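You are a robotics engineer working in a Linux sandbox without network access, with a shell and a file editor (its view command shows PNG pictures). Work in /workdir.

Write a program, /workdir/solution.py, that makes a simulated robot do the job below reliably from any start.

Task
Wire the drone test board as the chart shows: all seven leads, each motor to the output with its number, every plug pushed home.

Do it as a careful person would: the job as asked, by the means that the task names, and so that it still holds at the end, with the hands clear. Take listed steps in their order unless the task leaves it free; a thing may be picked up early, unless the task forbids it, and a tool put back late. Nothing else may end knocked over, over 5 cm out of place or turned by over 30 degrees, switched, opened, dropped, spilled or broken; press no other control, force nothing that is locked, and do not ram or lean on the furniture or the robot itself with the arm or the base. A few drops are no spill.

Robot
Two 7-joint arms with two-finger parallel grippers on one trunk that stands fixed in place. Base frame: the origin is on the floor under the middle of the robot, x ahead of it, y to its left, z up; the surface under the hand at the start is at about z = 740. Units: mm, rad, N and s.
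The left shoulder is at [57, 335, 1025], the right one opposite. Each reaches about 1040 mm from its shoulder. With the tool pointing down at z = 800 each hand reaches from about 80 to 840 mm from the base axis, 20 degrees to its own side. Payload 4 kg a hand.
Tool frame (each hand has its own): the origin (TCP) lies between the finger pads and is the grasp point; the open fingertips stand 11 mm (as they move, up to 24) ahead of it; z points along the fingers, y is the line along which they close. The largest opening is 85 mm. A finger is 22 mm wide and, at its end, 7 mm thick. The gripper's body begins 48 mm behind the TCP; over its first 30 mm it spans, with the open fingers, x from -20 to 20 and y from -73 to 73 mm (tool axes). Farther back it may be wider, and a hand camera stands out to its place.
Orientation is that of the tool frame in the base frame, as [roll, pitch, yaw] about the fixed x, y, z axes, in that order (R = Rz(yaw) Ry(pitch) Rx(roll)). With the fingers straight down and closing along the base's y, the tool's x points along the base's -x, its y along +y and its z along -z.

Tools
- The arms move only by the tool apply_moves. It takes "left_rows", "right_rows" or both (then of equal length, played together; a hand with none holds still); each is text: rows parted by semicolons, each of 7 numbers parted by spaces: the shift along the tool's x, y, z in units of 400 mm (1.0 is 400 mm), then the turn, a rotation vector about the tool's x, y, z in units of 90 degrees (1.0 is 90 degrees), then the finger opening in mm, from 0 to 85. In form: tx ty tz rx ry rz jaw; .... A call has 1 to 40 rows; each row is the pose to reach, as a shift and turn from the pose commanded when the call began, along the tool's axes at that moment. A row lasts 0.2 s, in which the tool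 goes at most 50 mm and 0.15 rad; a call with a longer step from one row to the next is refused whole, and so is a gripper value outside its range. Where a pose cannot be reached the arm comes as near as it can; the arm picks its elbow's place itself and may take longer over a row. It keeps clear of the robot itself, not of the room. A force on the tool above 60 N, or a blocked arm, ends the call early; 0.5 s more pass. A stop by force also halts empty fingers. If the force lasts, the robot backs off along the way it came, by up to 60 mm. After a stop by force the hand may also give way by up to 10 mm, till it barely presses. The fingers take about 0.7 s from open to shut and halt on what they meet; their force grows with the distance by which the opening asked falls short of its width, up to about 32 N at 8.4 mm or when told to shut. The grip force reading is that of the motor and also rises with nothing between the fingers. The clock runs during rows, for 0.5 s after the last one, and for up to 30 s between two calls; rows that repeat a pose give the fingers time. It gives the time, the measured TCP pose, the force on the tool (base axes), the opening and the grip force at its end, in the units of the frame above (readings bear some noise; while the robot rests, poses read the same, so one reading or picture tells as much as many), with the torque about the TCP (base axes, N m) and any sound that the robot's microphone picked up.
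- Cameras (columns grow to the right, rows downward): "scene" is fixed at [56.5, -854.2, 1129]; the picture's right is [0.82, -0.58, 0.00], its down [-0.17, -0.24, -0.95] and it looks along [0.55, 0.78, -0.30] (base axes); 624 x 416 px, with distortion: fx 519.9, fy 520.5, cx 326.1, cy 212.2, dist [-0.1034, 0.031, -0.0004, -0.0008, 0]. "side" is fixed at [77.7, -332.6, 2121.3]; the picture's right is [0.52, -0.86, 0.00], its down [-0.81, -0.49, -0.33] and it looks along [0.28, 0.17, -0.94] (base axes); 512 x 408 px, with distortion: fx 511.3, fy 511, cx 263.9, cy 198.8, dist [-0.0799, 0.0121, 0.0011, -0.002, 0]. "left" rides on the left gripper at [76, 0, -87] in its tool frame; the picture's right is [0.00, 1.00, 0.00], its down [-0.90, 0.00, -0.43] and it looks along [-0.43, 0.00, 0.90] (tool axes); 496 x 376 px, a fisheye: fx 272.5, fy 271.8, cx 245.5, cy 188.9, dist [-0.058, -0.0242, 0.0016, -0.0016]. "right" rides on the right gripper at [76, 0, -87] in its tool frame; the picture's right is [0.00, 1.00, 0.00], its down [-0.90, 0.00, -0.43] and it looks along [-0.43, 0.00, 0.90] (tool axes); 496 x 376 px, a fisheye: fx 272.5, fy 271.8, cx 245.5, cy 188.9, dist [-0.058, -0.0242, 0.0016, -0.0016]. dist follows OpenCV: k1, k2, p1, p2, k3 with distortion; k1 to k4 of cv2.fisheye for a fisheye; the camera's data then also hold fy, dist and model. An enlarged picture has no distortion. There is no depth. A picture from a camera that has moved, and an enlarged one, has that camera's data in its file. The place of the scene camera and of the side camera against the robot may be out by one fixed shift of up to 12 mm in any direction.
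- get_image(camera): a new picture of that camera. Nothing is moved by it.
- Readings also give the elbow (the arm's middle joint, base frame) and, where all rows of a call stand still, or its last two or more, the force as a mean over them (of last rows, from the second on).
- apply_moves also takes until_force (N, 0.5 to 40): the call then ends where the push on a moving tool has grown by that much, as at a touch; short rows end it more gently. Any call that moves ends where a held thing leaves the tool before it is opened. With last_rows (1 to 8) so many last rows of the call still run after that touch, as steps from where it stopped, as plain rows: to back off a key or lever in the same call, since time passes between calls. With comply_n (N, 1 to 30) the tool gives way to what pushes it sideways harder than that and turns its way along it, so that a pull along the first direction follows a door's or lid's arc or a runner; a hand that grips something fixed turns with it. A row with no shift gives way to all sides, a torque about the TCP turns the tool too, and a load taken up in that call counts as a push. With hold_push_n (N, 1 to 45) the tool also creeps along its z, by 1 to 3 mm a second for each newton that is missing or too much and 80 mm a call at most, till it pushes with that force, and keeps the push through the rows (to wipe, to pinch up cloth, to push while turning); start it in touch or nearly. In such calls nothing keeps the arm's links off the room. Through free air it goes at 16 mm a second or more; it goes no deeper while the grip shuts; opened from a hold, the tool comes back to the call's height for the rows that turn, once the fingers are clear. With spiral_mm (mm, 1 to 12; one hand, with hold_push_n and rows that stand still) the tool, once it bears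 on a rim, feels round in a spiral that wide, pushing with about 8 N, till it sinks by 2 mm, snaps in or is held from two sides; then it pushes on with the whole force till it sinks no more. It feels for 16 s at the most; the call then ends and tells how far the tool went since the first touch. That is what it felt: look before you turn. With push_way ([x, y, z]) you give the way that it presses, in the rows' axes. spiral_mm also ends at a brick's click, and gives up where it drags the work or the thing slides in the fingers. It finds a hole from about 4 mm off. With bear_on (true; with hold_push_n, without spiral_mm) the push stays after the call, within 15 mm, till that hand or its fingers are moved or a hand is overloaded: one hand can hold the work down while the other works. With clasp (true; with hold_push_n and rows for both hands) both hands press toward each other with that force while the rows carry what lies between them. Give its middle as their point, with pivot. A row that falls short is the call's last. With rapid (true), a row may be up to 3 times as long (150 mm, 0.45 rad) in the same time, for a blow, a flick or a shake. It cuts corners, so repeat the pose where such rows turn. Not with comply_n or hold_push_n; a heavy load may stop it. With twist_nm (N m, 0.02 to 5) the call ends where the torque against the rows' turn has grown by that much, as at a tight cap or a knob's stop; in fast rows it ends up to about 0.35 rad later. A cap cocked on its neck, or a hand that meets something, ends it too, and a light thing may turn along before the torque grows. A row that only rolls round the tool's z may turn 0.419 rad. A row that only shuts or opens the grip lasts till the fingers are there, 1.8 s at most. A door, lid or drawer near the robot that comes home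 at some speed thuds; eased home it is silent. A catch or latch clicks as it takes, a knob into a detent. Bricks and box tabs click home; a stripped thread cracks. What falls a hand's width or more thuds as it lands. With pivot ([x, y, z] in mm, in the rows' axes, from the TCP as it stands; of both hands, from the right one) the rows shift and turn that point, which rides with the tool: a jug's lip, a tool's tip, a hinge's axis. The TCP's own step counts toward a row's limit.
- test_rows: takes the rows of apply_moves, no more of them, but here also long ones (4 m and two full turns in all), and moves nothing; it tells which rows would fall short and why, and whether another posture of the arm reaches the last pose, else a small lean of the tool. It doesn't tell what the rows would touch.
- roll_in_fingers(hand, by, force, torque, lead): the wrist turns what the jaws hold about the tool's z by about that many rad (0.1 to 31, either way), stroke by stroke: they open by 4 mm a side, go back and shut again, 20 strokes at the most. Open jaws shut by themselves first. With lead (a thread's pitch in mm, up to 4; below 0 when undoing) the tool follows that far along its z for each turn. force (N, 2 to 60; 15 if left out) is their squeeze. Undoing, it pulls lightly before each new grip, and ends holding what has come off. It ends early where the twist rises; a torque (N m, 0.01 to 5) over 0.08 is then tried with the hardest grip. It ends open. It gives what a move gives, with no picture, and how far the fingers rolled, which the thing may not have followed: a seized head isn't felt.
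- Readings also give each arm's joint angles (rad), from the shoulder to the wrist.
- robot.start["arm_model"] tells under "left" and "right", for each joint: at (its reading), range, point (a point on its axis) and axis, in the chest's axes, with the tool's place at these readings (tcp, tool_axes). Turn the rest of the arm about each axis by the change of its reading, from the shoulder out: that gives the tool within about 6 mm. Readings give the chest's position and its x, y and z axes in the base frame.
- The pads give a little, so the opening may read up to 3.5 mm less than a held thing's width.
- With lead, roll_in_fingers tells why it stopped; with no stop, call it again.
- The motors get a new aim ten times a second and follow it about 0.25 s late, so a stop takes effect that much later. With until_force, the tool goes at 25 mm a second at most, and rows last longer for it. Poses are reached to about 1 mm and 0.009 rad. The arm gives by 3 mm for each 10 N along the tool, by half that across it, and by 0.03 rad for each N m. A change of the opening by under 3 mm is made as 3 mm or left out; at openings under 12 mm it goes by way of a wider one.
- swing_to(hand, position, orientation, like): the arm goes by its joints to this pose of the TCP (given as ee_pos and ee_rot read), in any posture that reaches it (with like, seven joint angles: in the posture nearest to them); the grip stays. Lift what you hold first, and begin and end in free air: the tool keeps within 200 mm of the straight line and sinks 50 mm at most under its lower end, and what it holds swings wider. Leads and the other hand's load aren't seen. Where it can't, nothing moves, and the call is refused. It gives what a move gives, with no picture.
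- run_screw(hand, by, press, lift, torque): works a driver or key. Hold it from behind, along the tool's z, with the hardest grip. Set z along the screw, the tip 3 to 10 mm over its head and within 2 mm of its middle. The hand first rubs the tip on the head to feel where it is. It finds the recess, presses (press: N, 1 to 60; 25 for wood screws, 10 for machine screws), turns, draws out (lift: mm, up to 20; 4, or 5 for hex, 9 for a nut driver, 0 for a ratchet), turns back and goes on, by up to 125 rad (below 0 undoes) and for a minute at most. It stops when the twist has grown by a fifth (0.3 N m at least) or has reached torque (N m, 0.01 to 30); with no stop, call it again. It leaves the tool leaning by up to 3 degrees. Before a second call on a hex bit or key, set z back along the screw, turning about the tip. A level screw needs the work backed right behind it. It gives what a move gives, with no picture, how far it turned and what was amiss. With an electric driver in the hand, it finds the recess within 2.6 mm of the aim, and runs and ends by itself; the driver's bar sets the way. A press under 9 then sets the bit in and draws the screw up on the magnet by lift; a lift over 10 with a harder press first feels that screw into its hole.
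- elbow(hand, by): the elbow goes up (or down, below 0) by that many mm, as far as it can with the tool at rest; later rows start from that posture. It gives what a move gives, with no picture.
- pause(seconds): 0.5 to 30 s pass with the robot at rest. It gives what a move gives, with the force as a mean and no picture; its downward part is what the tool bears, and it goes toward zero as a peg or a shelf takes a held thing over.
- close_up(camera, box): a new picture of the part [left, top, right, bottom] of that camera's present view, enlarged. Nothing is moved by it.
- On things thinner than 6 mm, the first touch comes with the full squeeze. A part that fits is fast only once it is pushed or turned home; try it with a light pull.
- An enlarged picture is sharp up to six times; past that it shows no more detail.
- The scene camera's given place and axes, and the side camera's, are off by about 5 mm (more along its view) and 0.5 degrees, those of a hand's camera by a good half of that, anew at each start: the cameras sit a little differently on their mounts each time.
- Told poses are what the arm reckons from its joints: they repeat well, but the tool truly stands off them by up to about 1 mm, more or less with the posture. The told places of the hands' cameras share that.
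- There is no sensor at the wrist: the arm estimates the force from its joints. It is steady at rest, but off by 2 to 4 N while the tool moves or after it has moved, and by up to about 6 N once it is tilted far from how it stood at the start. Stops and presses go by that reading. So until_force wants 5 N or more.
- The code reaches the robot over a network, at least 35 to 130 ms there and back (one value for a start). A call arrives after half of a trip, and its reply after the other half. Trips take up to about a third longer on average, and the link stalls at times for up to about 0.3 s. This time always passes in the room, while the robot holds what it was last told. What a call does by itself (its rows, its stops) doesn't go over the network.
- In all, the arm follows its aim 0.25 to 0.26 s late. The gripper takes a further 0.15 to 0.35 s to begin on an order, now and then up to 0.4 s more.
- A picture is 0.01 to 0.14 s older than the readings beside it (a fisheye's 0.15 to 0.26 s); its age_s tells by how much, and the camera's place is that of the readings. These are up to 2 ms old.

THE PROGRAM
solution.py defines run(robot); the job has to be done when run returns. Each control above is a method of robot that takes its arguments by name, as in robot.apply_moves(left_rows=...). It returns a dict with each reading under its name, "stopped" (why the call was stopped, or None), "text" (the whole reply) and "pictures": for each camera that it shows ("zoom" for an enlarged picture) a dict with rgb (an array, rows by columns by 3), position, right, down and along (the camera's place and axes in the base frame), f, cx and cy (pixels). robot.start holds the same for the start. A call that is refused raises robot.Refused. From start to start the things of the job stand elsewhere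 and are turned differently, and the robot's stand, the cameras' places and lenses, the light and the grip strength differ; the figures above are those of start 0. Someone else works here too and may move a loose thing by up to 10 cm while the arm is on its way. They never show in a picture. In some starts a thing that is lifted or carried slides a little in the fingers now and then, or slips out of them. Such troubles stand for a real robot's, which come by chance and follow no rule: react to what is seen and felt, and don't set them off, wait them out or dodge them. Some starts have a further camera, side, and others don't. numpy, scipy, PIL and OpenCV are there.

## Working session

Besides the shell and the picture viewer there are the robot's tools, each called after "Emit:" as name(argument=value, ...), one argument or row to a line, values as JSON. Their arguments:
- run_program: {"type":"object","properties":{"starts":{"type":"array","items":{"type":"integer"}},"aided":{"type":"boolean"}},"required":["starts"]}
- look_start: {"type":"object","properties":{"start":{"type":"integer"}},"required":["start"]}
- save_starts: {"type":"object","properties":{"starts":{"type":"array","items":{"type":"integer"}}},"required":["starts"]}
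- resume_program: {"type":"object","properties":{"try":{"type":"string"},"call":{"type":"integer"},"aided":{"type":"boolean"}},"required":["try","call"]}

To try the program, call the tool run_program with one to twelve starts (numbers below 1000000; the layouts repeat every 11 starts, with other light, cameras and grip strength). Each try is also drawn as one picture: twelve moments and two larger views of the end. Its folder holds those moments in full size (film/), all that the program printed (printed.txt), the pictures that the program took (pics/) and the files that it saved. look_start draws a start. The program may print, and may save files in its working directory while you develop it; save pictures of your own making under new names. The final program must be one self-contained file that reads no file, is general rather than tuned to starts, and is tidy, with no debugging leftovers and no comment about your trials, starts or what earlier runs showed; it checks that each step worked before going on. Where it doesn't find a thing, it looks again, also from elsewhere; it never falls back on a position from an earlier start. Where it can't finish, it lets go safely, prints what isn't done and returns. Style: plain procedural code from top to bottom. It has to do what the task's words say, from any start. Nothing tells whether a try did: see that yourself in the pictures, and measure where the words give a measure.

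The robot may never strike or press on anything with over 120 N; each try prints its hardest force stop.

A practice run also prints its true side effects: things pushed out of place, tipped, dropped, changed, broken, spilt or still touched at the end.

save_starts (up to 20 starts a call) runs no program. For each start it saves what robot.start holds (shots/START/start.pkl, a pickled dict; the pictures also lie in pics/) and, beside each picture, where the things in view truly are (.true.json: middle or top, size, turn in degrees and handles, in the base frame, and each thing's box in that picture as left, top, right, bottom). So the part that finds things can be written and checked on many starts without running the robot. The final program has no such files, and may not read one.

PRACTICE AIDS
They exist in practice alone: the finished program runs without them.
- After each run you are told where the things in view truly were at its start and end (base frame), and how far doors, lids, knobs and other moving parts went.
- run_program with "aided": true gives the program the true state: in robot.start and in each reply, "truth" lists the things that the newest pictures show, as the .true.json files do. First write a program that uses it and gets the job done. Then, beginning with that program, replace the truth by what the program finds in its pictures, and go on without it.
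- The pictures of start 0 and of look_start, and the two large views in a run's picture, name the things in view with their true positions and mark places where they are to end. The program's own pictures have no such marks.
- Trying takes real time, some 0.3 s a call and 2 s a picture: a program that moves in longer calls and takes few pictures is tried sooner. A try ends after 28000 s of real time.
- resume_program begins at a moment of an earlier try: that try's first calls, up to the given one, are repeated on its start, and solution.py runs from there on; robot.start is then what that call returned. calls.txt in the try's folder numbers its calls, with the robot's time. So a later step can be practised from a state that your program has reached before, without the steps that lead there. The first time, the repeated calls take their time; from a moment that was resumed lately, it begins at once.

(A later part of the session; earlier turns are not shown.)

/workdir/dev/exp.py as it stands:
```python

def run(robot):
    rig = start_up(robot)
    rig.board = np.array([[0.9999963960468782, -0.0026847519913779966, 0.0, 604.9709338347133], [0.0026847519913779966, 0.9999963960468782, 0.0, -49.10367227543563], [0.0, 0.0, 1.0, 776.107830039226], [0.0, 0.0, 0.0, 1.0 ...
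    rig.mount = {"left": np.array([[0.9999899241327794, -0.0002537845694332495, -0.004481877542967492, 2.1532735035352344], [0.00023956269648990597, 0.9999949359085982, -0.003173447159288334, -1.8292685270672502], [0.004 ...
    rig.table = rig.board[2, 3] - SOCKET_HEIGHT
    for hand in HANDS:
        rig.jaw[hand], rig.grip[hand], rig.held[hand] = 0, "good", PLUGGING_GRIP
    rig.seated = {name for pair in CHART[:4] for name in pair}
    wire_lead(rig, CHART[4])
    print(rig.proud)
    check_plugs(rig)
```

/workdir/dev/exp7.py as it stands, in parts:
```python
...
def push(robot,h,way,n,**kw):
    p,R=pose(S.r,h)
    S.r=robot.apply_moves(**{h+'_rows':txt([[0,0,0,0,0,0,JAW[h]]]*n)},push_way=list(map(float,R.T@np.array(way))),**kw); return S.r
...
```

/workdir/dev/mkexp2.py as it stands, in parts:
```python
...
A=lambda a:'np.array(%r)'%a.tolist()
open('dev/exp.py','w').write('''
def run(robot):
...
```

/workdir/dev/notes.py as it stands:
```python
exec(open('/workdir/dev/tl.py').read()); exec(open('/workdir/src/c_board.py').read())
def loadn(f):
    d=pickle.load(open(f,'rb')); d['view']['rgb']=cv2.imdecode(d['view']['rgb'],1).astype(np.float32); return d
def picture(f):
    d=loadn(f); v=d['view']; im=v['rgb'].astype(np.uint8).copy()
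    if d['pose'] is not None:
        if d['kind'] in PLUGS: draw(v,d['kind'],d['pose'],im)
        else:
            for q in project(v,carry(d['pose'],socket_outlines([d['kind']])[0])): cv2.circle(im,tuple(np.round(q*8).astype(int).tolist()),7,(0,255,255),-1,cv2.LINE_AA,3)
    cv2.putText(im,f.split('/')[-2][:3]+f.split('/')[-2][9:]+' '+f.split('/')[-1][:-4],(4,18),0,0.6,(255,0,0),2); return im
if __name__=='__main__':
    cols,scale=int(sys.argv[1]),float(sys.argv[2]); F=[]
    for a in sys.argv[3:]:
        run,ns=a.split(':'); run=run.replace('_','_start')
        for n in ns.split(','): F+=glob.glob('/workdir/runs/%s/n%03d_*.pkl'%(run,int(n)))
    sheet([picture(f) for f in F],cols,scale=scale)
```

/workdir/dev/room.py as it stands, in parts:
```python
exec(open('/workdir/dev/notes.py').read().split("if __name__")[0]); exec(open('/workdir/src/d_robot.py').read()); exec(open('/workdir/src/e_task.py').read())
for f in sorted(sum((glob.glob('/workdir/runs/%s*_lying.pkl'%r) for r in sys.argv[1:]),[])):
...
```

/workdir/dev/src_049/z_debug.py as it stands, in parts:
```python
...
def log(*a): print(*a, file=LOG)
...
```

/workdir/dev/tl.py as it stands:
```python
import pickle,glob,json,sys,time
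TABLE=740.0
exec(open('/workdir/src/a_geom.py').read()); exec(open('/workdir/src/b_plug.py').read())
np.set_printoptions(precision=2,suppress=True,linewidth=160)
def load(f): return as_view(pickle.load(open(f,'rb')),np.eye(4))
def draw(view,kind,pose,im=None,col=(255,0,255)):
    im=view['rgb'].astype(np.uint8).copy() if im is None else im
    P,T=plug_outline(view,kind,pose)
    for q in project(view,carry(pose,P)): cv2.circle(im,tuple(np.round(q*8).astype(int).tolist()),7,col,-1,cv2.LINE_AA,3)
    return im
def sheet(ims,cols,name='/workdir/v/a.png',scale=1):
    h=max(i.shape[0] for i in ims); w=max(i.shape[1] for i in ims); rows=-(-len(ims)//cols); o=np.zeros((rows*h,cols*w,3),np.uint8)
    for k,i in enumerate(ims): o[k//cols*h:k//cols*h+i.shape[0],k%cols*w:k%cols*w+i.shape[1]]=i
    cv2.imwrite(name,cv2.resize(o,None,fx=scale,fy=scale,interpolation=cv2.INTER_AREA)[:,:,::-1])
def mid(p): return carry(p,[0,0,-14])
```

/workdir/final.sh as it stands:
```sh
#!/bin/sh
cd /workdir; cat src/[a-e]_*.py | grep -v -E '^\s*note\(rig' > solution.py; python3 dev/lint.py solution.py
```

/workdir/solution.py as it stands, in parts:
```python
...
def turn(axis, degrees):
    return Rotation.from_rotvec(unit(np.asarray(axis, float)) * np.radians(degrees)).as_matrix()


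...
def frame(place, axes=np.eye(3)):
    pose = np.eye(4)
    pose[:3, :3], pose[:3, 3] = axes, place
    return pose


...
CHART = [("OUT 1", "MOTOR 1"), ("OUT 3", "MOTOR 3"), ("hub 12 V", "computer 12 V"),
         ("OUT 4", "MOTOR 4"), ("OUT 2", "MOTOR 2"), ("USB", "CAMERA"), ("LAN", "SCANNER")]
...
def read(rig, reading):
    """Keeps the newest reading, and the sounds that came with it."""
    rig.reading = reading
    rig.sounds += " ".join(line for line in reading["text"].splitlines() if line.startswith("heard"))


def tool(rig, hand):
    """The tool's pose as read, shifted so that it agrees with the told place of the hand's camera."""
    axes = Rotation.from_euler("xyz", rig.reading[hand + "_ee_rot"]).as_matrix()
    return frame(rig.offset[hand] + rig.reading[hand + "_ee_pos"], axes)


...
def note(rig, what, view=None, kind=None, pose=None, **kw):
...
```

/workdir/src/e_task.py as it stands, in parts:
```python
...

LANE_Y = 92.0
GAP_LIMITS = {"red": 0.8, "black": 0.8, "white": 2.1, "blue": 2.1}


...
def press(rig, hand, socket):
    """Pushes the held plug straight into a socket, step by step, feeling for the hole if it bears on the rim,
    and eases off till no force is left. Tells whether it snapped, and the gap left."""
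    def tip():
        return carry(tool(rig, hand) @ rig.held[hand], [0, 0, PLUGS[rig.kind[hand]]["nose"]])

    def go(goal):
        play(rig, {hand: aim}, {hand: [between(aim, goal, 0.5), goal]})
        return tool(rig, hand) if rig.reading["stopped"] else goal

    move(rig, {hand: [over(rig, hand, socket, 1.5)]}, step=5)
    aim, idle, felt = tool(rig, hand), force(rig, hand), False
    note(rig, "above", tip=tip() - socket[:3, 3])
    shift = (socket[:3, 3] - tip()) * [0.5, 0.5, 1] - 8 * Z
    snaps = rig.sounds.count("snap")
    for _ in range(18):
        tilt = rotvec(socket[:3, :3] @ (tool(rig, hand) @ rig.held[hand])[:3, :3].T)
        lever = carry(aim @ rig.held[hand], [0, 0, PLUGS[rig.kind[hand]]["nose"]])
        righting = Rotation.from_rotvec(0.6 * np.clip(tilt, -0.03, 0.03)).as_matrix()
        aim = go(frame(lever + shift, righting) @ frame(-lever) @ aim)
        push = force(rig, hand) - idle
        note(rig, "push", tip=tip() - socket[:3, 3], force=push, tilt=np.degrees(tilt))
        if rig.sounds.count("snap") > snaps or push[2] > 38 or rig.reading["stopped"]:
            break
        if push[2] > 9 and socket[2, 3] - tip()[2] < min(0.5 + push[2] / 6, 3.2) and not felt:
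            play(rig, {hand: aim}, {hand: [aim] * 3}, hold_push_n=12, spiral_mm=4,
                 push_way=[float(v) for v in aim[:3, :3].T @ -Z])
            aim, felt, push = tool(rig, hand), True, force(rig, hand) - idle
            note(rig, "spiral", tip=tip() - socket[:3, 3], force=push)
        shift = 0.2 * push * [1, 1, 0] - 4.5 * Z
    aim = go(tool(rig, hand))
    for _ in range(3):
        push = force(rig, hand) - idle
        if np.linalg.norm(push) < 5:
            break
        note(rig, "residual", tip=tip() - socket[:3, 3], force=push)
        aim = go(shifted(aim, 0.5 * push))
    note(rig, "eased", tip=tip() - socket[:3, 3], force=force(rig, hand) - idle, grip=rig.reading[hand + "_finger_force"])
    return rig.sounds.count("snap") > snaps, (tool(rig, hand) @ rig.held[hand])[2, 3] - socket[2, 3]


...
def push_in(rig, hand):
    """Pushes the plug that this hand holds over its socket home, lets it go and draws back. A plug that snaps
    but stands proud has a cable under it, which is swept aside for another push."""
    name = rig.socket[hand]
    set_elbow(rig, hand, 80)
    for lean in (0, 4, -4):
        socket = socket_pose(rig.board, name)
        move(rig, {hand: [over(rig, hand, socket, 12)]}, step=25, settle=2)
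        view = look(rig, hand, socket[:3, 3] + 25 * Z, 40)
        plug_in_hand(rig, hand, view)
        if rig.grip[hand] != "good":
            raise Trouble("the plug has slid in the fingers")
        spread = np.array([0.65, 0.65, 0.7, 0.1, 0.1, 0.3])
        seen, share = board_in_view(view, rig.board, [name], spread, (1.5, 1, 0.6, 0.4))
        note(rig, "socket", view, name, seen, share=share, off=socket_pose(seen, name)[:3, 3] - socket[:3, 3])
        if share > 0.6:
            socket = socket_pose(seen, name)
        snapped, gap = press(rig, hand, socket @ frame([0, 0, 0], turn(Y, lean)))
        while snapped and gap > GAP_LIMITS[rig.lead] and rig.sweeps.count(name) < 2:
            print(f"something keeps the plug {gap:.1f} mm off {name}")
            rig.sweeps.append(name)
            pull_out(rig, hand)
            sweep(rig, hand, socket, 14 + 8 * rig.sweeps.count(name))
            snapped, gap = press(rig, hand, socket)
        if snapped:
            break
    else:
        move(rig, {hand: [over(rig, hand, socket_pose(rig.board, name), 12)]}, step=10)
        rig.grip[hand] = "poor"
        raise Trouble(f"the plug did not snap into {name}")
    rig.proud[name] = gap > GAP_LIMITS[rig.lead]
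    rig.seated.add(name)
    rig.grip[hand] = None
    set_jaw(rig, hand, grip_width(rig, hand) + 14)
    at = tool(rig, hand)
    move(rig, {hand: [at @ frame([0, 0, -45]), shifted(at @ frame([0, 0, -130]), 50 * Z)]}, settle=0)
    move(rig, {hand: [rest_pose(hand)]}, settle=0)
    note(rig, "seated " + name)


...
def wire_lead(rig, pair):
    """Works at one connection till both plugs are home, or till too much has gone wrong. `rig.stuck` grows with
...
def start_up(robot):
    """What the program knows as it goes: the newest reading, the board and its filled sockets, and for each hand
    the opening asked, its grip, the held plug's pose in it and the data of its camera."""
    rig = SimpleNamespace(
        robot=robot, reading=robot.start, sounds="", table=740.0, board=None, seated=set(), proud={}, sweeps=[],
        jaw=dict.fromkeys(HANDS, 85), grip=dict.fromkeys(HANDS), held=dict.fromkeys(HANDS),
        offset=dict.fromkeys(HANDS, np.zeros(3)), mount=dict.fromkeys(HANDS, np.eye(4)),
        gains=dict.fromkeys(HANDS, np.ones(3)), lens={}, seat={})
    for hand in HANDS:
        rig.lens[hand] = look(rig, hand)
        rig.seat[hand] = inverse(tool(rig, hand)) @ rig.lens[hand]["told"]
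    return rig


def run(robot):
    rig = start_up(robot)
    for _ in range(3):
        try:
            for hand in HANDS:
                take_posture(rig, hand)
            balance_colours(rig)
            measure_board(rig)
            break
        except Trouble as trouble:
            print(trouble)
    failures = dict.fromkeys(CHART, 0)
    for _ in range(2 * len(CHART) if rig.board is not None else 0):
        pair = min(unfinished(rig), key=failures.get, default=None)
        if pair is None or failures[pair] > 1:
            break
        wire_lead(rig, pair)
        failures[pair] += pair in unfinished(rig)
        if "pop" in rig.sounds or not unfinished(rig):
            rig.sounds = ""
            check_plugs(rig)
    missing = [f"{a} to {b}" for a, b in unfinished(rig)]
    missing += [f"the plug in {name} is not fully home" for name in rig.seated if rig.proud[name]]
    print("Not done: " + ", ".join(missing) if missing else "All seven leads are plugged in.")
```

```bash
cd /workdir; cp dev/clean_049.py solution.py; grep -v inspect runs/050_start7010/log.txt | head -75 | cut -c1-250; python3 dev/notes.py 3 0.8 050_7010:3,4,5,6,7,8
```

```text
  c3 t=827.4 apply  l [ 503.3   87.9 1009.8] q=[ 1.8 -2.2 -0.9 -1.4] sw=21 F=[-0.3, -0.6, -2.1] w=20.7 | r [ 504.2  -88.7 1011. ] q=[ 1.8 -1.9 -1.2 -1.6] sw=41 F=[-0.1, -0.2, -1.9] w=20.7
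  c4 t=830.0 elbow {'hand': 'left', 'by': -158.66375020119702} l [ 503.2   87.6 1010. ] q=[ 1.8 -1.6 -1.7 -1.7] sw=74 F=[1.8, 1.1, -0.5] w=20.7
n001 t=830.0 c=5 held red at [510.1  87.9 993.5] axis [-0.    0.01 -1.  ] yaw -0 share=0.91 moved=[ 0.2  0.5  0.8 -0.5  0.1 -0. ] grip=[ 0.2  0.5  0.8 -0.5  0.1 -0. ]
  c6 t=832.1 elbow {'hand': 'right', 'by': -116.6998768607733} r [ 503.9  -88.9 1010.5] q=[ 1.8 -1.6 -1.7 -1.7] sw=74 F=[1.3, -1.4, -0.1] w=20.7
n002 t=832.1 c=7 held red at [509.8 -87.3 993.5] axis [-0.  0. -1.] yaw -0 share=0.93 moved=[ 0.1 -0.1 -0.3 -0.1  0.1 -0. ] grip=[ 0.1 -0.1 -0.3 -0.1  0.1 -0. ]
  c8 t=834.1 apply  l [ 582.3  177.7 1007.1] q=[ 1.8 -1.6 -1.6 -1.4] sw=81 F=[0.6, -0.8, -0.2] w=20.7 | r [ 609.2    5.9 1006.6] q=[ 1.4 -1.5 -1.6 -1.5] sw=76 F=[1.2, -1.6, 0.7] w=20.7
  c9 t=835.9 apply  l [583.4 176.9 876. ] q=[ 2.  -1.3 -1.5 -1.6] sw=81 F=[2.8, -1.0, -0.3] w=20.7 | r [608.8   4.9 861.3] q=[ 1.6 -1.3 -1.5 -1.7] sw=75 F=[0.7, -1.1, -0.4] w=20.7
  c10 t=837.7 apply  r [608.6   5.9 829.8] q=[ 1.6 -1.3 -1.5 -1.7] sw=75 F=[-0.2, -0.1, 0.9] w=20.7
n003 t=837.7 c=11 held red at [614.6   6.8 813.2] axis [-0. -0. -1.] yaw -0 share=0.74 moved=[ 0.   0.1 -0.1  0.1  0.  -0. ] grip=[ 0.2 -0.  -0.3  0.   0.1 -0.1]
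n004 t=837.7 c=11 socket OUT 2 share=0.95 off=[ 0.51 -0.08  0.3 ]
  c12 t=840.0 apply  r [609.2   5.  818.3] q=[ 1.6 -1.2 -1.5 -1.7] sw=75 F=[0.4, -2.2, 0.6] w=20.7
t=840.0 c=12 above tip=[-0.16 -0.95  1.57]
  c13 t=841.0 apply  r [609.    5.9 814.7] q=[ 1.6 -1.2 -1.5 -1.7] sw=75 F=[-3.4, -3.4, 8.7] w=20.7
t=841.0 c=13 push tip=[-0.28 -0.05 -2.01] force=[-3.8 -1.2  8.1] tilt=[ 0.18 -0.01 -0.25]
  c14 t=842.0 apply  r [608.8   5.9 812.7] q=[ 1.6 -1.2 -1.5 -1.7] sw=75 F=[-5.5, -5.0, 13.0] w=20.7
t=842.0 c=14 push tip=[-0.56  0.11 -4.03] force=[-5.9 -2.8 12.4] tilt=[ 0.18  0.1  -0.25]
  c15 t=843.0 apply  r [608.5   5.3 812.3] q=[ 1.6 -1.2 -1.5 -1.7] sw=75 F=[-4.5, -2.7, 18.5] w=20.7
t=843.0 c=15 push tip=[-0.31 -0.27 -4.33] force=[-4.9 -0.5 17.9] tilt=[-0.17 -0.01  0.4 ]
  c16 t=844.0 apply  r [608.6   5.5 811.2] q=[ 1.6 -1.2 -1.5 -1.7] sw=75 F=[-1.1, -2.3, 21.2] w=20.7
t=844.0 c=16 push tip=[-0.4  -0.34 -5.46] force=[-1.5 -0.1 20.6] tilt=[-0.41  0.79 -0.04]
  c17 t=845.0 apply  r [609.    6.  809.1] q=[ 1.6 -1.2 -1.5 -1.7] sw=75 F=[-1.4, -4.9, 24.1] w=20.7
t=845.0 c=17 push tip=[-0.2  -0.02 -7.6 ] force=[-1.8 -2.7 23.5] tilt=[-0.07  0.5   0.29]
  c18 t=846.0 apply  r [608.9   5.9 807.7] q=[ 1.6 -1.2 -1.5 -1.7] sw=75 F=[-2.8, -5.3, 29.2] w=20.7
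     >> heard: snap
t=846.0 c=18 push tip=[-0.18 -0.14 -8.98] force=[-3.2 -3.1 28.6] tilt=[0.23 0.21 0.07]
  c19 t=847.0 apply  r [609.    6.1 807.8] q=[ 1.6 -1.2 -1.5 -1.7] sw=75 F=[1.1, -3.0, 0.1] w=20.7
t=847.0 c=19 eased tip=[-0.2  -0.05 -8.9 ] force=[ 0.7 -0.8 -0.5] grip=38.0
  c20 t=850.6 apply  r [609.3   5.5 857.7] q=[ 1.6 -1.3 -1.5 -1.7] sw=75 F=[0.7, -1.4, 0.8] w=20.7
     >> heard: pop
  c21 t=852.6 apply  r [609.3  28.2 926.7] q=[ 1.4 -1.4 -1.6 -1.6] sw=75 F=[-0.1, 1.5, -1.3] w=20.7
n005 t=852.6 c=22 held red at [614.9  29.6 910. ] axis [-0. -0. -1.] yaw 0 share=0.93 moved=[ 0.1  0.1  0.   0.   0.  -0. ] grip=[ 0.3  0.  -0.3  0.   0.1 -0.1]
  c23 t=860.0 apply {'until_force': 15} r [609.7   5.6 818.9] q=[ 1.6 -1.2 -1.5 -1.7] sw=75 F=[1.5, -1.7, -0.7] w=20.7
  c24 t=861.4 apply  r [609.5   5.6 817.8] q=[ 1.6 -1.2 -1.5 -1.7] sw=75 F=[1.0, -1.6, 0.9] w=20.7
t=861.4 c=24 above tip=[-0.35  0.39  1.02]
  c25 t=862.4 apply  r [608.9   5.5 814.6] q=[ 1.6 -1.2 -1.4 -1.7] sw=75 F=[-2.9, -0.4, 8.8] w=20.7
t=862.4 c=25 push tip=[-0.87  0.32 -2.16] force=[-3.9  1.2  7.9] tilt=[-0.29 -0.17 -0.06]
  c26 t=863.4 apply  r [608.7   6.  813. ] q=[ 1.6 -1.2 -1.5 -1.7] sw=75 F=[-1.0, -3.0, 12.8] w=20.7
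t=863.4 c=26 push tip=[-0.79  0.43 -3.72] force=[-2.  -1.4 11.9] tilt=[-0.34 -0.05 -0.02]
  c27 t=864.3 apply  r [608.8   5.9 812.1] q=[ 1.6 -1.2 -1.5 -1.7] sw=75 F=[-2.4, -2.8, 18.4] w=20.7
t=864.3 c=27 push tip=[-0.54  0.4  -4.59] force=[-3.4 -1.2 17.5] tilt=[0.21 0.35 0.14]
  c28 t=865.3 apply  r [608.8   6.  811.4] q=[ 1.6 -1.2 -1.5 -1.7] sw=75 F=[-2.6, -3.8, 23.1] w=20.7
t=865.3 c=28 push tip=[-0.73  0.53 -5.32] force=[-3.6 -2.2 22.2] tilt=[0.11 0.58 0.08]
  c29 t=866.3 apply  r [609.    5.6 807. ] q=[ 1.6 -1.2 -1.5 -1.7] sw=75 F=[-3.0, -5.2, 22.0] w=20.7
     >> heard: snap
t=866.3 c=29 push tip=[-0.42  0.2  -9.7 ] force=[-4.  -3.6 21.1] tilt=[0.05 0.29 0.23]
  c30 t=867.3 apply  r [609.    5.6 807. ] q=[ 1.6 -1.2 -1.5 -1.7] sw=75 F=[0.9, -0.9, 0.2] w=20.7
t=867.3 c=30 eased tip=[-0.49  0.26 -9.72] force=[-0.1  0.7 -0.7] grip=37.3
  c31 t=868.9 apply  r [608.9   5.6 807. ] q=[ 1.6 -1.2 -1.5 -1.8] sw=74 F=[2.0, -1.7, -0.3] w=34.8
  c32 t=870.7 apply  r [538.8   6.2 966.7] q=[ 1.6 -1.5 -1.7 -1.7] sw=74 F=[1.3, -1.1, -0.6] w=34.8
  c33 t=873.3 apply  r [ 505.3 -311.6  966.9] q=[ 1.6 -2.1 -1.7 -1. ] sw=81 F=[1.3, -0.7, 1.7] w=34.8
t=873.3 c=33 seated OUT 2 
  c34 t=874.9 apply  l [543.7  78.5 906.3] q=[ 1.9 -1.4 -1.6 -1.8] sw=78 F=[0.8, -0.8, -1.0] w=20.7
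  c35 t=877.1 apply  l [544.   78.5 827.4] q=[ 2.  -1.2 -1.6 -1.9] sw=78 F=[1.0, 0.3, -0.5] w=20.7
n006 t=877.1 c=36 held red at [550.9  78.7 810.9] axis [-0.01 -0.   -1.  ] yaw 0 share=0.74 moved=[ 0.1  0.  -0.3  0.3  0.1  0. ] grip=[ 0.3  0.5  0.6 -0.2  0.2  0. ]
n007 t=877.1 c=36 socket MOTOR 2 share=1.0 off=[0.68 0.02 0.11]
  c37 t=879.2 apply  l [544.   78.4 818.1] q=[ 2.  -1.2 -1.6 -1.9] sw=77 F=[0.5, 0.1, 0.0] w=20.7
t=879.2 c=37 above tip=[-0.23 -0.16  1.74]
  c38 t=880.2 apply  l [544.2  78.3 813.4] q=[ 2.  -1.2 -1.6 -1.9] sw=78 F=[1.2, 0.7, 9.2] w=20.7
t=880.2 c=38 push tip=[ 0.17 -0.32 -2.93] force=[0.7 0.6 9.2] tilt=[0.11 0.14 0.03]
  c39 t=881.2 apply  l [544.3  78.2 811.8] q=[ 2.  -1.2 -1.6 -1.9] sw=78 F=[-0.4, 1.4, 14.0] w=20.7
t=881.2 c=39 push tip=[ 0.27 -0.34 -4.53] force=[-0.9  1.3 14. ] tilt=[ 0.2   0.43 -0.03]
  c40 t=882.2 apply  l [544.5  77.7 811. ] q=[ 2.  -1.2 -1.6 -1.9] sw=78 F=[-4.2, 2.3, 21.7] w=20.7
t=882.2 c=40 push tip=[ 0.27 -0.56 -5.36] force=[-4.7  2.2 21.7] tilt=[ 0.1   0.43 -0.09]
  c41 t=883.2 apply  l [544.7  78.3 806.3] q=[ 2.  -1.2 -1.6 -1.9] sw=78 F=[-1.2, 2.7, 19.4] w=20.7
     >> heard: snap
t=883.2 c=41 push tip=[  0.47  -0.24 -10.06] force=[-1.7  2.6 19.4] tilt=[-0.29  0.14 -0.17]
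  c42 t=884.2 apply  l [544.7  78.3 806.3] q=[ 2.  -1.2 -1.6 -1.9] sw=77 F=[0.5, 0.7, 0.5] w=20.7
t=884.2 c=42 eased tip=[  0.47  -0.24 -10.06] force=[0.  0.6 0.5] grip=37.9
  c43 t=885.4 apply  l [544.6  78.3 806.3] q=[ 2.  -1.2 -1.6 -1.9] sw=77 F=[0.1, 0.3, -0.6] w=34.8
  c44 t=887.2 apply  l [475.2  79.1 966.2] q=[ 2.  -1.6 -1.7 -1.9] sw=74 F=[0.4, -0.2, -1.8] w=34.8
  c45 t=889.4 apply  l [504.2 310.2 964.4] q=[ 1.6 -2.  -1.8 -1. ] sw=84 F=[1.3, -1.5, -2.1] w=34.8
t=889.4 c=45 seated MOTOR 2 
  c46 t=892.4 apply  l [466.1   9.8 978.2] q=[ 1.8 -1.7 -1.5 -1.9] sw=60 F=[0.8, 0.0, -1.6] w=34.8
  c53 t=897.2 apply  l [ 604.6   89.2 1013.3] q=[ 1.  -1.9 -1.8  0.5] sw=96 F=[0.2, -3.0, 0.2] w=34.8
  c60 t=902.0 apply  l [ 584.4   10.5 1024.9] q=[ 0.7 -1.9 -1.9 -1. ] sw=80 F=[0.8, -1.0, -0.7] w=34.8
```

View /workdir/v/a.png

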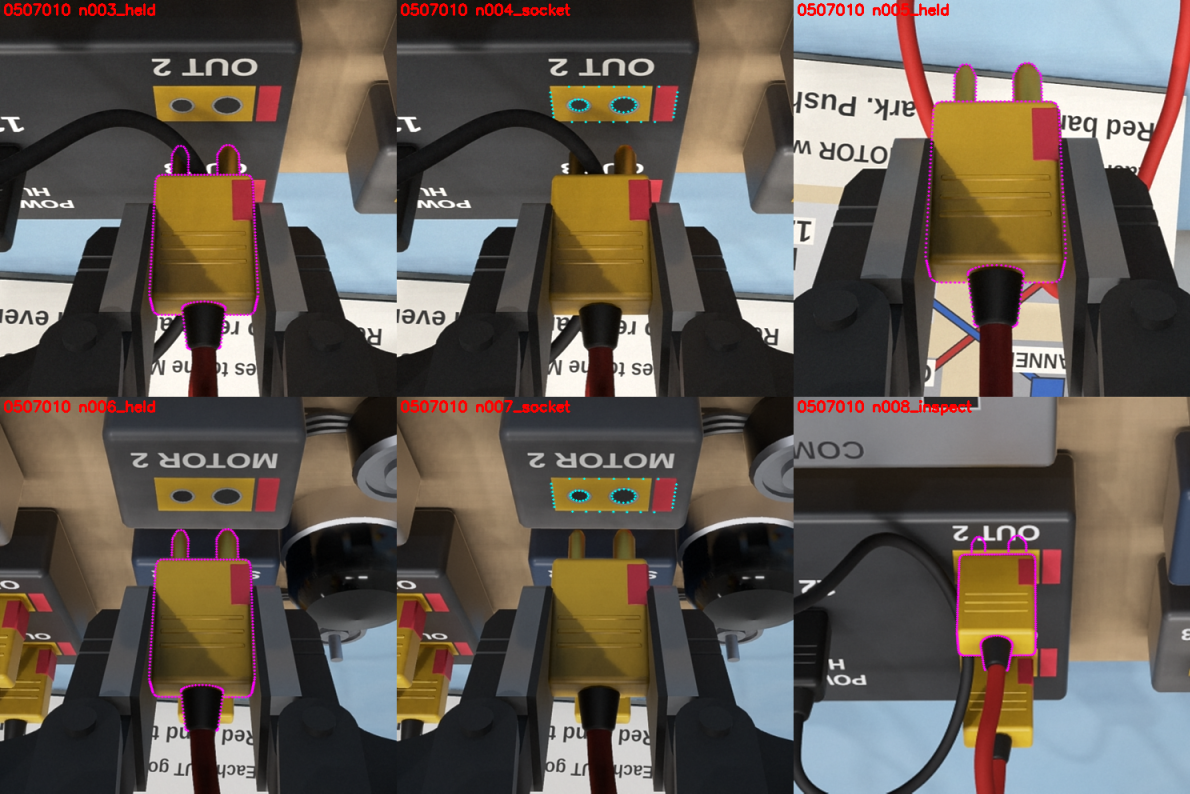

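```bash
cd /workdir; python3 - <<'E'
import glob,re,numpy as np,collections
R=[]
for f in sorted(glob.glob('runs/03[7-9]*/log.txt')+glob.glob('runs/04*/log.txt')+glob.glob('runs/05*/log.txt')):
    for l in open(f):
        m=re.search(r' socket (.*?) share=',l)
        if m: name=m.group(1)
        if 'above tip' in l: snapped=False; P=[]
        if 'heard' in l and 'snap' in l: snapped=True
        m=re.search(r' (push|spiral) tip=\[(.*?)\] force=\[(.*?)\]',l)
        if m: P.append((float(m.group(2).split()[2]),float(m.group(3).split()[2])))
        m=re.search(r'eased tip=\[(.*?)\] force=\[(.*?)\]',l)
        if m and snapped and name[:3] in('OUT','MOT'): R.append((float(m.group(1).split()[2])+9.7,P[-2][0]-P[-1][0],P[-1][1],P[-1][1]-P[-2][1],f[5:18]+name,P[-3:]))
A=np.array([r[:4] for r in R]); print(len(A)); print(np.percentile(A,[0,0.5,1,2,5,50,95,98,99,99.5,100],axis=0).round(2))
for r in R:
    if r[0]>0.45 or r[1]<3.2 or r[2]>27: print(np.round(r[:4],1),r[4],r[5])
E
```

```text
433
[[-1.77  1.38 15.7  -4.2 ]
 [-1.26  3.   17.52 -3.  ]
 [-0.88  3.81 17.8  -2.84]
 [-0.83  3.91 18.16 -2.4 ]
 [-0.66  4.03 18.6  -1.9 ]
 [-0.2   4.4  21.9   0.  ]
 [ 0.29  4.85 25.7   1.8 ]
 [ 0.39  4.93 26.87  3.44]
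 [ 0.52  5.   28.34  4.47]
 [ 0.76  5.04 29.46  5.35]
 [ 1.77  5.1  36.2  13.7 ]]
[-1.8  4.5 29.6  8.7] 037_start121/OUT 4 [(-6.64, 17.5), (-6.92, 20.9), (-11.45, 29.6)]
[ 0.6  4.  26.2  0.3] 037_start125/MOTOR 2 [(-4.11, 19.3), (-5.16, 25.9), (-9.12, 26.2)]
[ 1.8  4.6 22.4  3.3] 037_start126/OUT 1 [(-2.5, 15.2), (-3.06, 19.1), (-7.7, 22.4)]
[-0.4  4.5 28.7 -1.6] 038_start128/OUT 4 [(-5.28, 25.4), (-5.65, 30.3), (-10.15, 28.7)]
[-0.3  4.4 27.4  3.7] 038_start131/OUT 3 [(-5.29, 19.7), (-5.68, 23.7), (-10.1, 27.4)]
[-0.5  2.  24.2  4.6] 038_start133/OUT 4 [(-5.25, 19.9), (-8.28, 19.6), (-10.3, 24.2)]
[-0.2  3.9 36.2  0.9] 038_start134/MOTOR 2 [(-4.73, 29.9), (-6.05, 35.3), (-9.93, 36.2)]
[ 0.1  2.9 24.7  4. ] 039_start137/OUT 1 [(-4.99, 19.0), (-6.83, 20.7), (-9.7, 24.7)]
[ 1.   4.1 22.3  0.9] 040_start149/MOTOR 4 [(-3.89, 15.2), (-4.63, 21.4), (-8.73, 22.3)]
[-0.2  4.4 33.1 13.7] 040_start153/OUT 4 [(-4.81, 14.1), (-5.58, 19.4), (-9.95, 33.1)]
[ 0.   4.2 27.8  1.6] 040_start156/OUT 3 [(-4.89, 22.5), (-5.47, 26.2), (-9.69, 27.8)]
[-0.3  4.2 27.2 -0.3] 043_start203/MOTOR 1 [(-4.93, 22.8), (-5.84, 27.5), (-10.01, 27.2)]
[ 0.5  4.3 24.  -0.1] 043_start205/MOTOR 1 [(-4.39, 18.6), (-5.01, 24.1), (-9.33, 24.0)]
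[ 0.5  4.7 20.7  0.7] 048_start6005OUT 3 [(-3.88, 15.4), (-4.5, 20.0), (-9.18, 20.7)]
[ 0.5  4.3 22.7 -1.6] 048_start6005MOTOR 3 [(-4.29, 18.2), (-4.85, 24.3), (-9.17, 22.7)]
[ 0.8  1.4 28.6  5.1] 050_start7010OUT 2 [(-5.46, 20.6), (-7.6, 23.5), (-8.98, 28.6)]
```

```bash
cd /workdir; python3 - <<'E'
p='src/e_task.py'; s=open(p).read()
def rep(a,b):
    global s
    assert s.count(a)==1,a
    s=s.replace(a,b)
rep('''LANE_Y = 92.0
GAP_LIMITS = {"red": 0.8, "black": 0.8, "white": 2.1, "blue": 2.1}
''','''LANE_Y = 92.0
''')
rep('''    and eases off till no force is left. Tells whether it snapped, and the gap left."""''',
'''    and eases off till no force is left. Tells whether it snapped, and whether it then sits flush. A cable caught
    between a red plug's pins leaves only a small gap, but it also damps the jump with which the plug snaps in."""''')
rep('''    for _ in range(18):
        tilt =''','''    for _ in range(18):
        height = tip()[2]
        tilt =''')
rep('''    aim = go(tool(rig, hand))
    for _ in range(3):''','''    jump = height - tip()[2]
    aim = go(tool(rig, hand))
    for _ in range(3):''')
rep('''    return rig.sounds.count("snap") > snaps, (tool(rig, hand) @ rig.held[hand])[2, 3] - socket[2, 3]
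''','''    gap = (tool(rig, hand) @ rig.held[hand])[2, 3] - socket[2, 3]
    flush = (gap < 0.65 and jump > 2.5) if rig.lead == "red" else gap < 2.1
    note(rig, "flush", gap=gap, jump=jump)
    return rig.sounds.count("snap") > snaps, flush
''')
rep('''        snapped, gap = press(rig, hand, socket @ frame([0, 0, 0], turn(Y, lean)))
        while snapped and gap > GAP_LIMITS[rig.lead] and rig.sweeps.count(name) < 2:
            print(f"something keeps the plug {gap:.1f} mm off {name}")''','''        snapped, flush = press(rig, hand, socket @ frame([0, 0, 0], turn(Y, lean)))
        while snapped and not flush and rig.sweeps.count(name) < 2:
            print(f"the plug does not sit flush in {name}")''')
rep('''            snapped, gap = press(rig, hand, socket)''','''            snapped, flush = press(rig, hand, socket)''')
rep('''    rig.proud[name] = gap > GAP_LIMITS[rig.lead]
''','''    rig.flush[name] = flush
''')
rep('''A plug that snaps
    but stands proud has a cable under it, which is swept aside for another push."""''','''A plug that snaps
    but stands proud may have a cable under it, which is swept aside for another push."""''')
rep("proud={}","flush={}")
rep('''f"the plug in {name} is not fully home" for name in rig.seated if rig.proud[name]]''','''f"the plug in {name} may stand proud" for name in rig.seated if not rig.flush[name]]''')
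open(p,'w').write(s)
e=open('dev/exp.py').read()
e=e.replace('''    wire_lead(rig, CHART[4])
    print(rig.proud)
''','''    for pair in CHART[4:]:
        wire_lead(rig, pair)
    print(rig.flush)
''')
e+='''
true_press = press
def press(rig, hand, socket):
    snapped, flush = true_press(rig, hand, socket)
    name = rig.socket[hand]
    return snapped, flush and rig.sweeps.count(name) >= {"OUT 2": 0, "MOTOR 2": 2}.get(name, 1)
'''
open('dev/exp.py','w').write(e)
E
./final.sh; cp solution.py dev/clean_051.py; ./build.sh dev/exp.py
```

```text
unused top: ['run']
rig fields ['board', 'flush', 'gains', 'grip', 'held', 'jaw', 'kind', 'lead', 'lens', 'missed', 'mount', 'offset', 'reading', 'robot', 'seat', 'seated', 'socket', 'sounds', 'stuck', 'sweeps', 'table', 'visited']
lines 1525 over 120: []
```

Emit:
resume_program(
  try="049_start7010",
  call=461,
)

```text
start 7010: the program ran to its end; ended at 1318 s after 322 calls; force stops 0; side effects: none; picture: runs/051_start7010/film.png
truly, at the start (base frame, mm): red power lead middle [655.0, 216.0, 743.0]; yellow power plug middle [516.0, 180.0, 745.0], turned -75.0 degrees; yellow power plug middle [795.0, 253.0, 745.0], turned -75.0 degrees; red power lead middle [578.0, -279.0, 743.0]; yellow power plug middle [435.0, -296.0, 745.0], turned -83.0 degrees; yellow power plug middle [721.0, -262.0, 745.0], turned -83.0 degrees; red power lead middle [666.0, 286.0, 744.0]; yellow power plug middle [526.0, 252.0, 746.0], turned -74.0 degrees; yellow power plug middle [807.0, 315.0, 745.0], turned -78.0 degrees; red power lead middle [548.0, -342.0, 743.0]; yellow power plug middle [404.0, -356.0, 745.0], turned -84.0 degrees; yellow power plug middle [691.0, -329.0, 745.0], turned -84.0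 degrees; black barrel lead middle [569.0, 219.0, 743.0]; black barrel plug middle [425.0, 220.0, 745.0], turned -91.0 degrees; black barrel plug middle [712.0, 214.0, 746.0], turned -95.0 degrees; blue network lead middle [680.0, -397.0, 744.0]
truly, at the end (base frame, mm): red power lead middle [675.0, -139.0, 864.0]; yellow power plug middle [659.0, -106.0, 789.0], turned 90.0 degrees; yellow power plug middle [660.0, -178.0, 789.0], turned 90.0 degrees; red power lead middle [572.0, 39.0, 851.0]; yellow power plug middle [615.0, 6.0, 789.0], turned 90.0 degrees; yellow power plug middle [551.0, 78.0, 789.0], turned 90.0 degrees; red power lead middle [596.0, -138.0, 850.0]; yellow power plug middle [615.0, -106.0, 789.0], turned 90.0 degrees; yellow power plug middle [551.0, -178.0, 789.0], turned 90.0 degrees; red power lead middle [682.0, 45.0, 859.0]; yellow power plug middle [659.0, 6.0, 789.0], turned 90.0 degrees; yellow power plug middle [659.0, 78.0, 789.0], turned 90.0 degrees; black barrel lead middle [613.0, -29.0, 810.0]; black barrel plug middle [553.0, -50.0, 790.0], turned 91.0 degrees; black barrel plug middle [637.0, -50.0, 789.0], turned 91.0 degrees; blue network lead middle [580.0, 32.0, 865.0]
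the plug does not sit flush in OUT 2
the plug does not sit flush in MOTOR 2
the plug does not sit flush in MOTOR 2
the plug does not sit flush in USB
the plug does not sit flush in CAMERA
the plug does not sit flush in LAN
the plug does not sit flush in SCANNER
{'OUT 2': True, 'MOTOR 2': True, 'USB': True, 'CAMERA': True, 'LAN': True, 'SCANNER': True}
```

```bash
cd /workdir; ./final.sh; cmp solution.py dev/clean_051.py && rm -rf dev/src_051 && cp -r src dev/src_051; grep -E "flush|until_force': 15|seated|TROUBLE|stopped in" runs/051_start7010/log.txt | cut -c1-200; grep inspect runs/051_start7010/log.txt | grep -E "USB|CAMERA|LAN|SCANNER" | cut -c1-130; sed -n "$(grep -n '^def press' solution.py | cut -d: -f1),$(grep -n '^def plug_first' solution.py | cut -d: -f1)p" solution.py; tail -24 solution.py
```

```text
unused top: ['run']
rig fields ['board', 'flush', 'gains', 'grip', 'held', 'jaw', 'kind', 'lead', 'lens', 'missed', 'mount', 'offset', 'reading', 'robot', 'seat', 'seated', 'socket', 'sounds', 'stuck', 'sweeps', 'table', 'visited']
lines 1525 over 120: []
t=847.9 c=20 flush gap=2.76 jump=0.7
  c24 t=860.9 apply {'until_force': 15} r [608.3   5.8 818.2] q=[ 1.6 -1.2 -1.5 -1.7] sw=75 F=[1.9, -1.2, 1.4] w=20.7
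t=868.3 c=31 flush gap=-0.21 jump=4.61
t=874.0 c=34 seated OUT 2 
t=886.0 c=44 flush gap=-0.77 jump=4.2
  c48 t=899.0 apply {'until_force': 15} l [544.8  78.2 817.8] q=[ 2.  -1.2 -1.6 -1.9] sw=77 F=[0.1, 0.3, -0.4] w=20.7
t=906.3 c=55 flush gap=-0.78 jump=4.21
  c59 t=919.7 apply {'until_force': 15} l [544.8  77.9 817.7] q=[ 2.  -1.2 -1.6 -1.9] sw=77 F=[0.5, 0.3, 0.1] w=20.7
t=926.1 c=65 flush gap=-0.74 jump=4.99
t=931.3 c=68 seated MOTOR 2 
t=1037.9 c=130 flush gap=-1.03 jump=4.1
  c134 t=1050.8 apply {'until_force': 15} l [547.6 -96.2 820.8] q=[ 1.5 -1.3 -1.5 -1.9] sw=73 F=[0.6, -0.1, -1.7] w=16.8
t=1058.2 c=141 flush gap=-0.85 jump=4.14
t=1064.6 c=144 seated USB 
t=1074.1 c=152 flush gap=-0.27 jump=5.01
  c156 t=1087.1 apply {'until_force': 15} r [ 607.  -184.6  818.8] q=[ 1.4 -2.  -1.2  0.8] sw=90 F=[0.0, -1.8, -2.0] w=9.9
     >> stopped in row 3 (right hand): it sank and bears again, or is held from two sides; the commanded pose is now the measured one
t=1106.5 c=163 flush gap=0.08 jump=4.13
t=1112.9 c=166 seated CAMERA 
t=1218.4 c=227 flush gap=-0.11 jump=4.6
  c231 t=1231.3 apply {'until_force': 15} r [547.3  -4.5 824.5] q=[ 1.8 -1.3 -1.5 -1.9] sw=73 F=[1.3, -1.0, 0.3] w=14.7
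t=1237.7 c=237 flush gap=0.68 jump=4.05
t=1243.1 c=240 seated LAN 
t=1254.1 c=249 flush gap=0.2 jump=4.8
  c253 t=1267.3 apply {'until_force': 15} l [605.9  85.7 822.3] q=[ 1.4 -2.  -1.1  0.7] sw=87 F=[1.1, -2.2, -1.0] w=12.0
t=1273.7 c=259 flush gap=0.04 jump=4.35
t=1280.3 c=262 seated SCANNER 
n058 t=1283.3 c=270 inspect blue at [552.5  -3.5 790.4] axis [-0.03  0.02 -1.  ] yaw 1 name=LAN share=0.67
n059 t=1283.3 c=271 inspect blue across at [606.2  78.4 790.2] axis [-0.01  0.   -1.  ] yaw -91 name=SCANNER share=0.53
n066 t=1288.4 c=279 inspect blue at [553.6  -3.5 790.4] axis [ 0.03  0.04 -1.  ] yaw 1 name=LAN share=0.67
n067 t=1288.4 c=280 inspect blue across at [607.9  79.  790.2] axis [-0.  0. -1.] yaw -91 name=SCANNER share=0.73
n074 t=1293.4 c=288 inspect blue at [552.7  -3.4 790.8] axis [ 0.01  0.03 -1.  ] yaw 1 name=LAN share=0.92
n075 t=1293.4 c=289 inspect blue across at [606.7  78.6 790.7] axis [-0.01 -0.   -1.  ] yaw -90 name=SCANNER share=0.74
n076 t=1302.3 c=294 inspect white across at [ 606.4 -176.8  790.1] axis [ 0.02  0.   -1.  ] yaw -270 name=CAMERA share=0.62
n083 t=1302.3 c=301 inspect white at [553.2 -95.3 789.6] axis [ 0.01 -0.01 -1.  ] yaw 2 name=USB share=0.69
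n084 t=1307.4 c=303 inspect white across at [ 606.6 -176.3  790.7] axis [ 0.02  0.01 -1.  ] yaw -270 name=CAMERA share=0.71
n091 t=1307.4 c=310 inspect white at [552.7 -95.  790.5] axis [ 0.01 -0.02 -1.  ] yaw 1 name=USB share=0.59
n092 t=1312.4 c=312 inspect white across at [ 606.8 -177.2  790.4] axis [ 0.02  0.01 -1.  ] yaw 90 name=CAMERA share=0.88
n099 t=1312.4 c=319 inspect white at [553.1 -95.4 790.1] axis [ 0.    0.01 -1.  ] yaw 0 name=USB share=0.71
def press(rig, hand, socket):
    """Pushes the held plug straight into a socket, step by step, feeling for the hole if it bears on the rim,
    and eases off till no force is left. Tells whether it snapped, and whether it then sits flush. A cable caught
    between a red plug's pins leaves only a small gap, but it also damps the jump with which the plug snaps in."""
    def tip():
        return carry(tool(rig, hand) @ rig.held[hand], [0, 0, PLUGS[rig.kind[hand]]["nose"]])

    def go(goal):
        play(rig, {hand: aim}, {hand: [between(aim, goal, 0.5), goal]})
        return tool(rig, hand) if rig.reading["stopped"] else goal

    move(rig, {hand: [over(rig, hand, socket, 1.5)]}, step=5)
    aim, idle, felt = tool(rig, hand), force(rig, hand), False
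    shift = (socket[:3, 3] - tip()) * [0.5, 0.5, 1] - 8 * Z
    snaps = rig.sounds.count("snap")
    for _ in range(18):
        height = tip()[2]
        tilt = rotvec(socket[:3, :3] @ (tool(rig, hand) @ rig.held[hand])[:3, :3].T)
        lever = carry(aim @ rig.held[hand], [0, 0, PLUGS[rig.kind[hand]]["nose"]])
        righting = Rotation.from_rotvec(0.6 * np.clip(tilt, -0.03, 0.03)).as_matrix()
        aim = go(frame(lever + shift, righting) @ frame(-lever) @ aim)
        push = force(rig, hand) - idle
        if rig.sounds.count("snap") > snaps or push[2] > 38 or rig.reading["stopped"]:
            break
        if push[2] > 9 and socket[2, 3] - tip()[2] < min(0.5 + push[2] / 6, 3.2) and not felt:
            play(rig, {hand: aim}, {hand: [aim] * 3}, hold_push_n=12, spiral_mm=4,
                 push_way=[float(v) for v in aim[:3, :3].T @ -Z])
            aim, felt, push = tool(rig, hand), True, force(rig, hand) - idle
        shift = 0.2 * push * [1, 1, 0] - 4.5 * Z
    jump = height - tip()[2]
    aim = go(tool(rig, hand))
    for _ in range(3):
        push = force(rig, hand) - idle
        if np.linalg.norm(push) < 5:
            break
        aim = go(shifted(aim, 0.5 * push))
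    gap = (tool(rig, hand) @ rig.held[hand])[2, 3] - socket[2, 3]
    flush = (gap < 0.65 and jump > 2.5) if rig.lead == "red" else gap < 2.1
    return rig.sounds.count("snap") > snaps, flush


def pull_out(rig, hand):
    """Draws the held plug straight out of its socket."""
    move(rig, {hand: [shifted(tool(rig, hand), 50 * Z)]}, step=5, settle=3)


def sweep(rig, hand, socket, width):
    """Lifts the held plug, brings it down so far beside its socket, toward the lane between the inner and the
    outer sockets, and slides it low across the socket to push aside a cable that lies in the way."""
    y = carry(inverse(rig.board), socket[:3, 3])[1]
    aside = np.copysign(1, y * (LANE_Y - abs(y))) * rig.board[:3, 1]
    beside, beyond = shifted(socket, width * aside), shifted(socket, -8 * aside)
    move(rig, {hand: [over(rig, hand, socket, 110), over(rig, hand, beside, 110)]}, step=25)
    check_held(rig, hand)
    if rig.grip[hand] != "good":
        raise Trouble("the plug has slid in the fingers")
    way = [over(rig, hand, place, 2) for place in (beside, beyond, socket)]
    move(rig, {hand: way}, step=5, until_force=15)
    if rig.reading["stopped"]:
        raise Trouble("something stands in the plug's way")


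def push_in(rig, hand):
    """Pushes the plug that this hand holds over its socket home, lets it go and draws back. A plug that snaps
    but stands proud may have a cable under it, which is swept aside for another push."""
    name = rig.socket[hand]
    set_elbow(rig, hand, 80)
    for lean in (0, 4, -4):
        socket = socket_pose(rig.board, name)
        move(rig, {hand: [over(rig, hand, socket, 12)]}, step=25, settle=2)
        view = look(rig, hand, socket[:3, 3] + 25 * Z, 40)
        plug_in_hand(rig, hand, view)
        if rig.grip[hand] != "good":
            raise Trouble("the plug has slid in the fingers")
        spread = np.array([0.65, 0.65, 0.7, 0.1, 0.1, 0.3])
        seen, share = board_in_view(view, rig.board, [name], spread, (1.5, 1, 0.6, 0.4))
        if share > 0.6:
            socket = socket_pose(seen, name)
        snapped, flush = press(rig, hand, socket @ frame([0, 0, 0], turn(Y, lean)))
        while snapped and not flush and rig.sweeps.count(name) < 2:
            print(f"the plug does not sit flush in {name}")
            rig.sweeps.append(name)
            pull_out(rig, hand)
            sweep(rig, hand, socket, 14 + 8 * rig.sweeps.count(name))
            snapped, flush = press(rig, hand, socket)
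        if snapped:
            break
    else:
        move(rig, {hand: [over(rig, hand, socket_pose(rig.board, name), 12)]}, step=10)
        rig.grip[hand] = "poor"
        raise Trouble(f"the plug did not snap into {name}")
    rig.flush[name] = flush
    rig.seated.add(name)
    rig.grip[hand] = None
    set_jaw(rig, hand, grip_width(rig, hand) + 14)
    at = tool(rig, hand)
    move(rig, {hand: [at @ frame([0, 0, -45]), shifted(at @ frame([0, 0, -130]), 50 * Z)]}, settle=0)
    move(rig, {hand: [rest_pose(hand)]}, settle=0)


def plug_first(rig, hand):
def run(robot):
    rig = start_up(robot)
    for _ in range(3):
        try:
            for hand in HANDS:
                take_posture(rig, hand)
            balance_colours(rig)
            measure_board(rig)
            break
        except Trouble as trouble:
            print(trouble)
    failures = dict.fromkeys(CHART, 0)
    for _ in range(2 * len(CHART) if rig.board is not None else 0):
        pair = min(unfinished(rig), key=failures.get, default=None)
        if pair is None or failures[pair] > 1:
            break
        wire_lead(rig, pair)
        failures[pair] += pair in unfinished(rig)
        if "pop" in rig.sounds or not unfinished(rig):
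            rig.sounds = ""
            check_plugs(rig)
    missing = [f"{a} to {b}" for a, b in unfinished(rig)]
    missing += [f"the plug in {name} may stand proud" for name in rig.seated if not rig.flush[name]]
    print("Not done: " + ", ".join(missing) if missing else "All seven leads are plugged in.")
```

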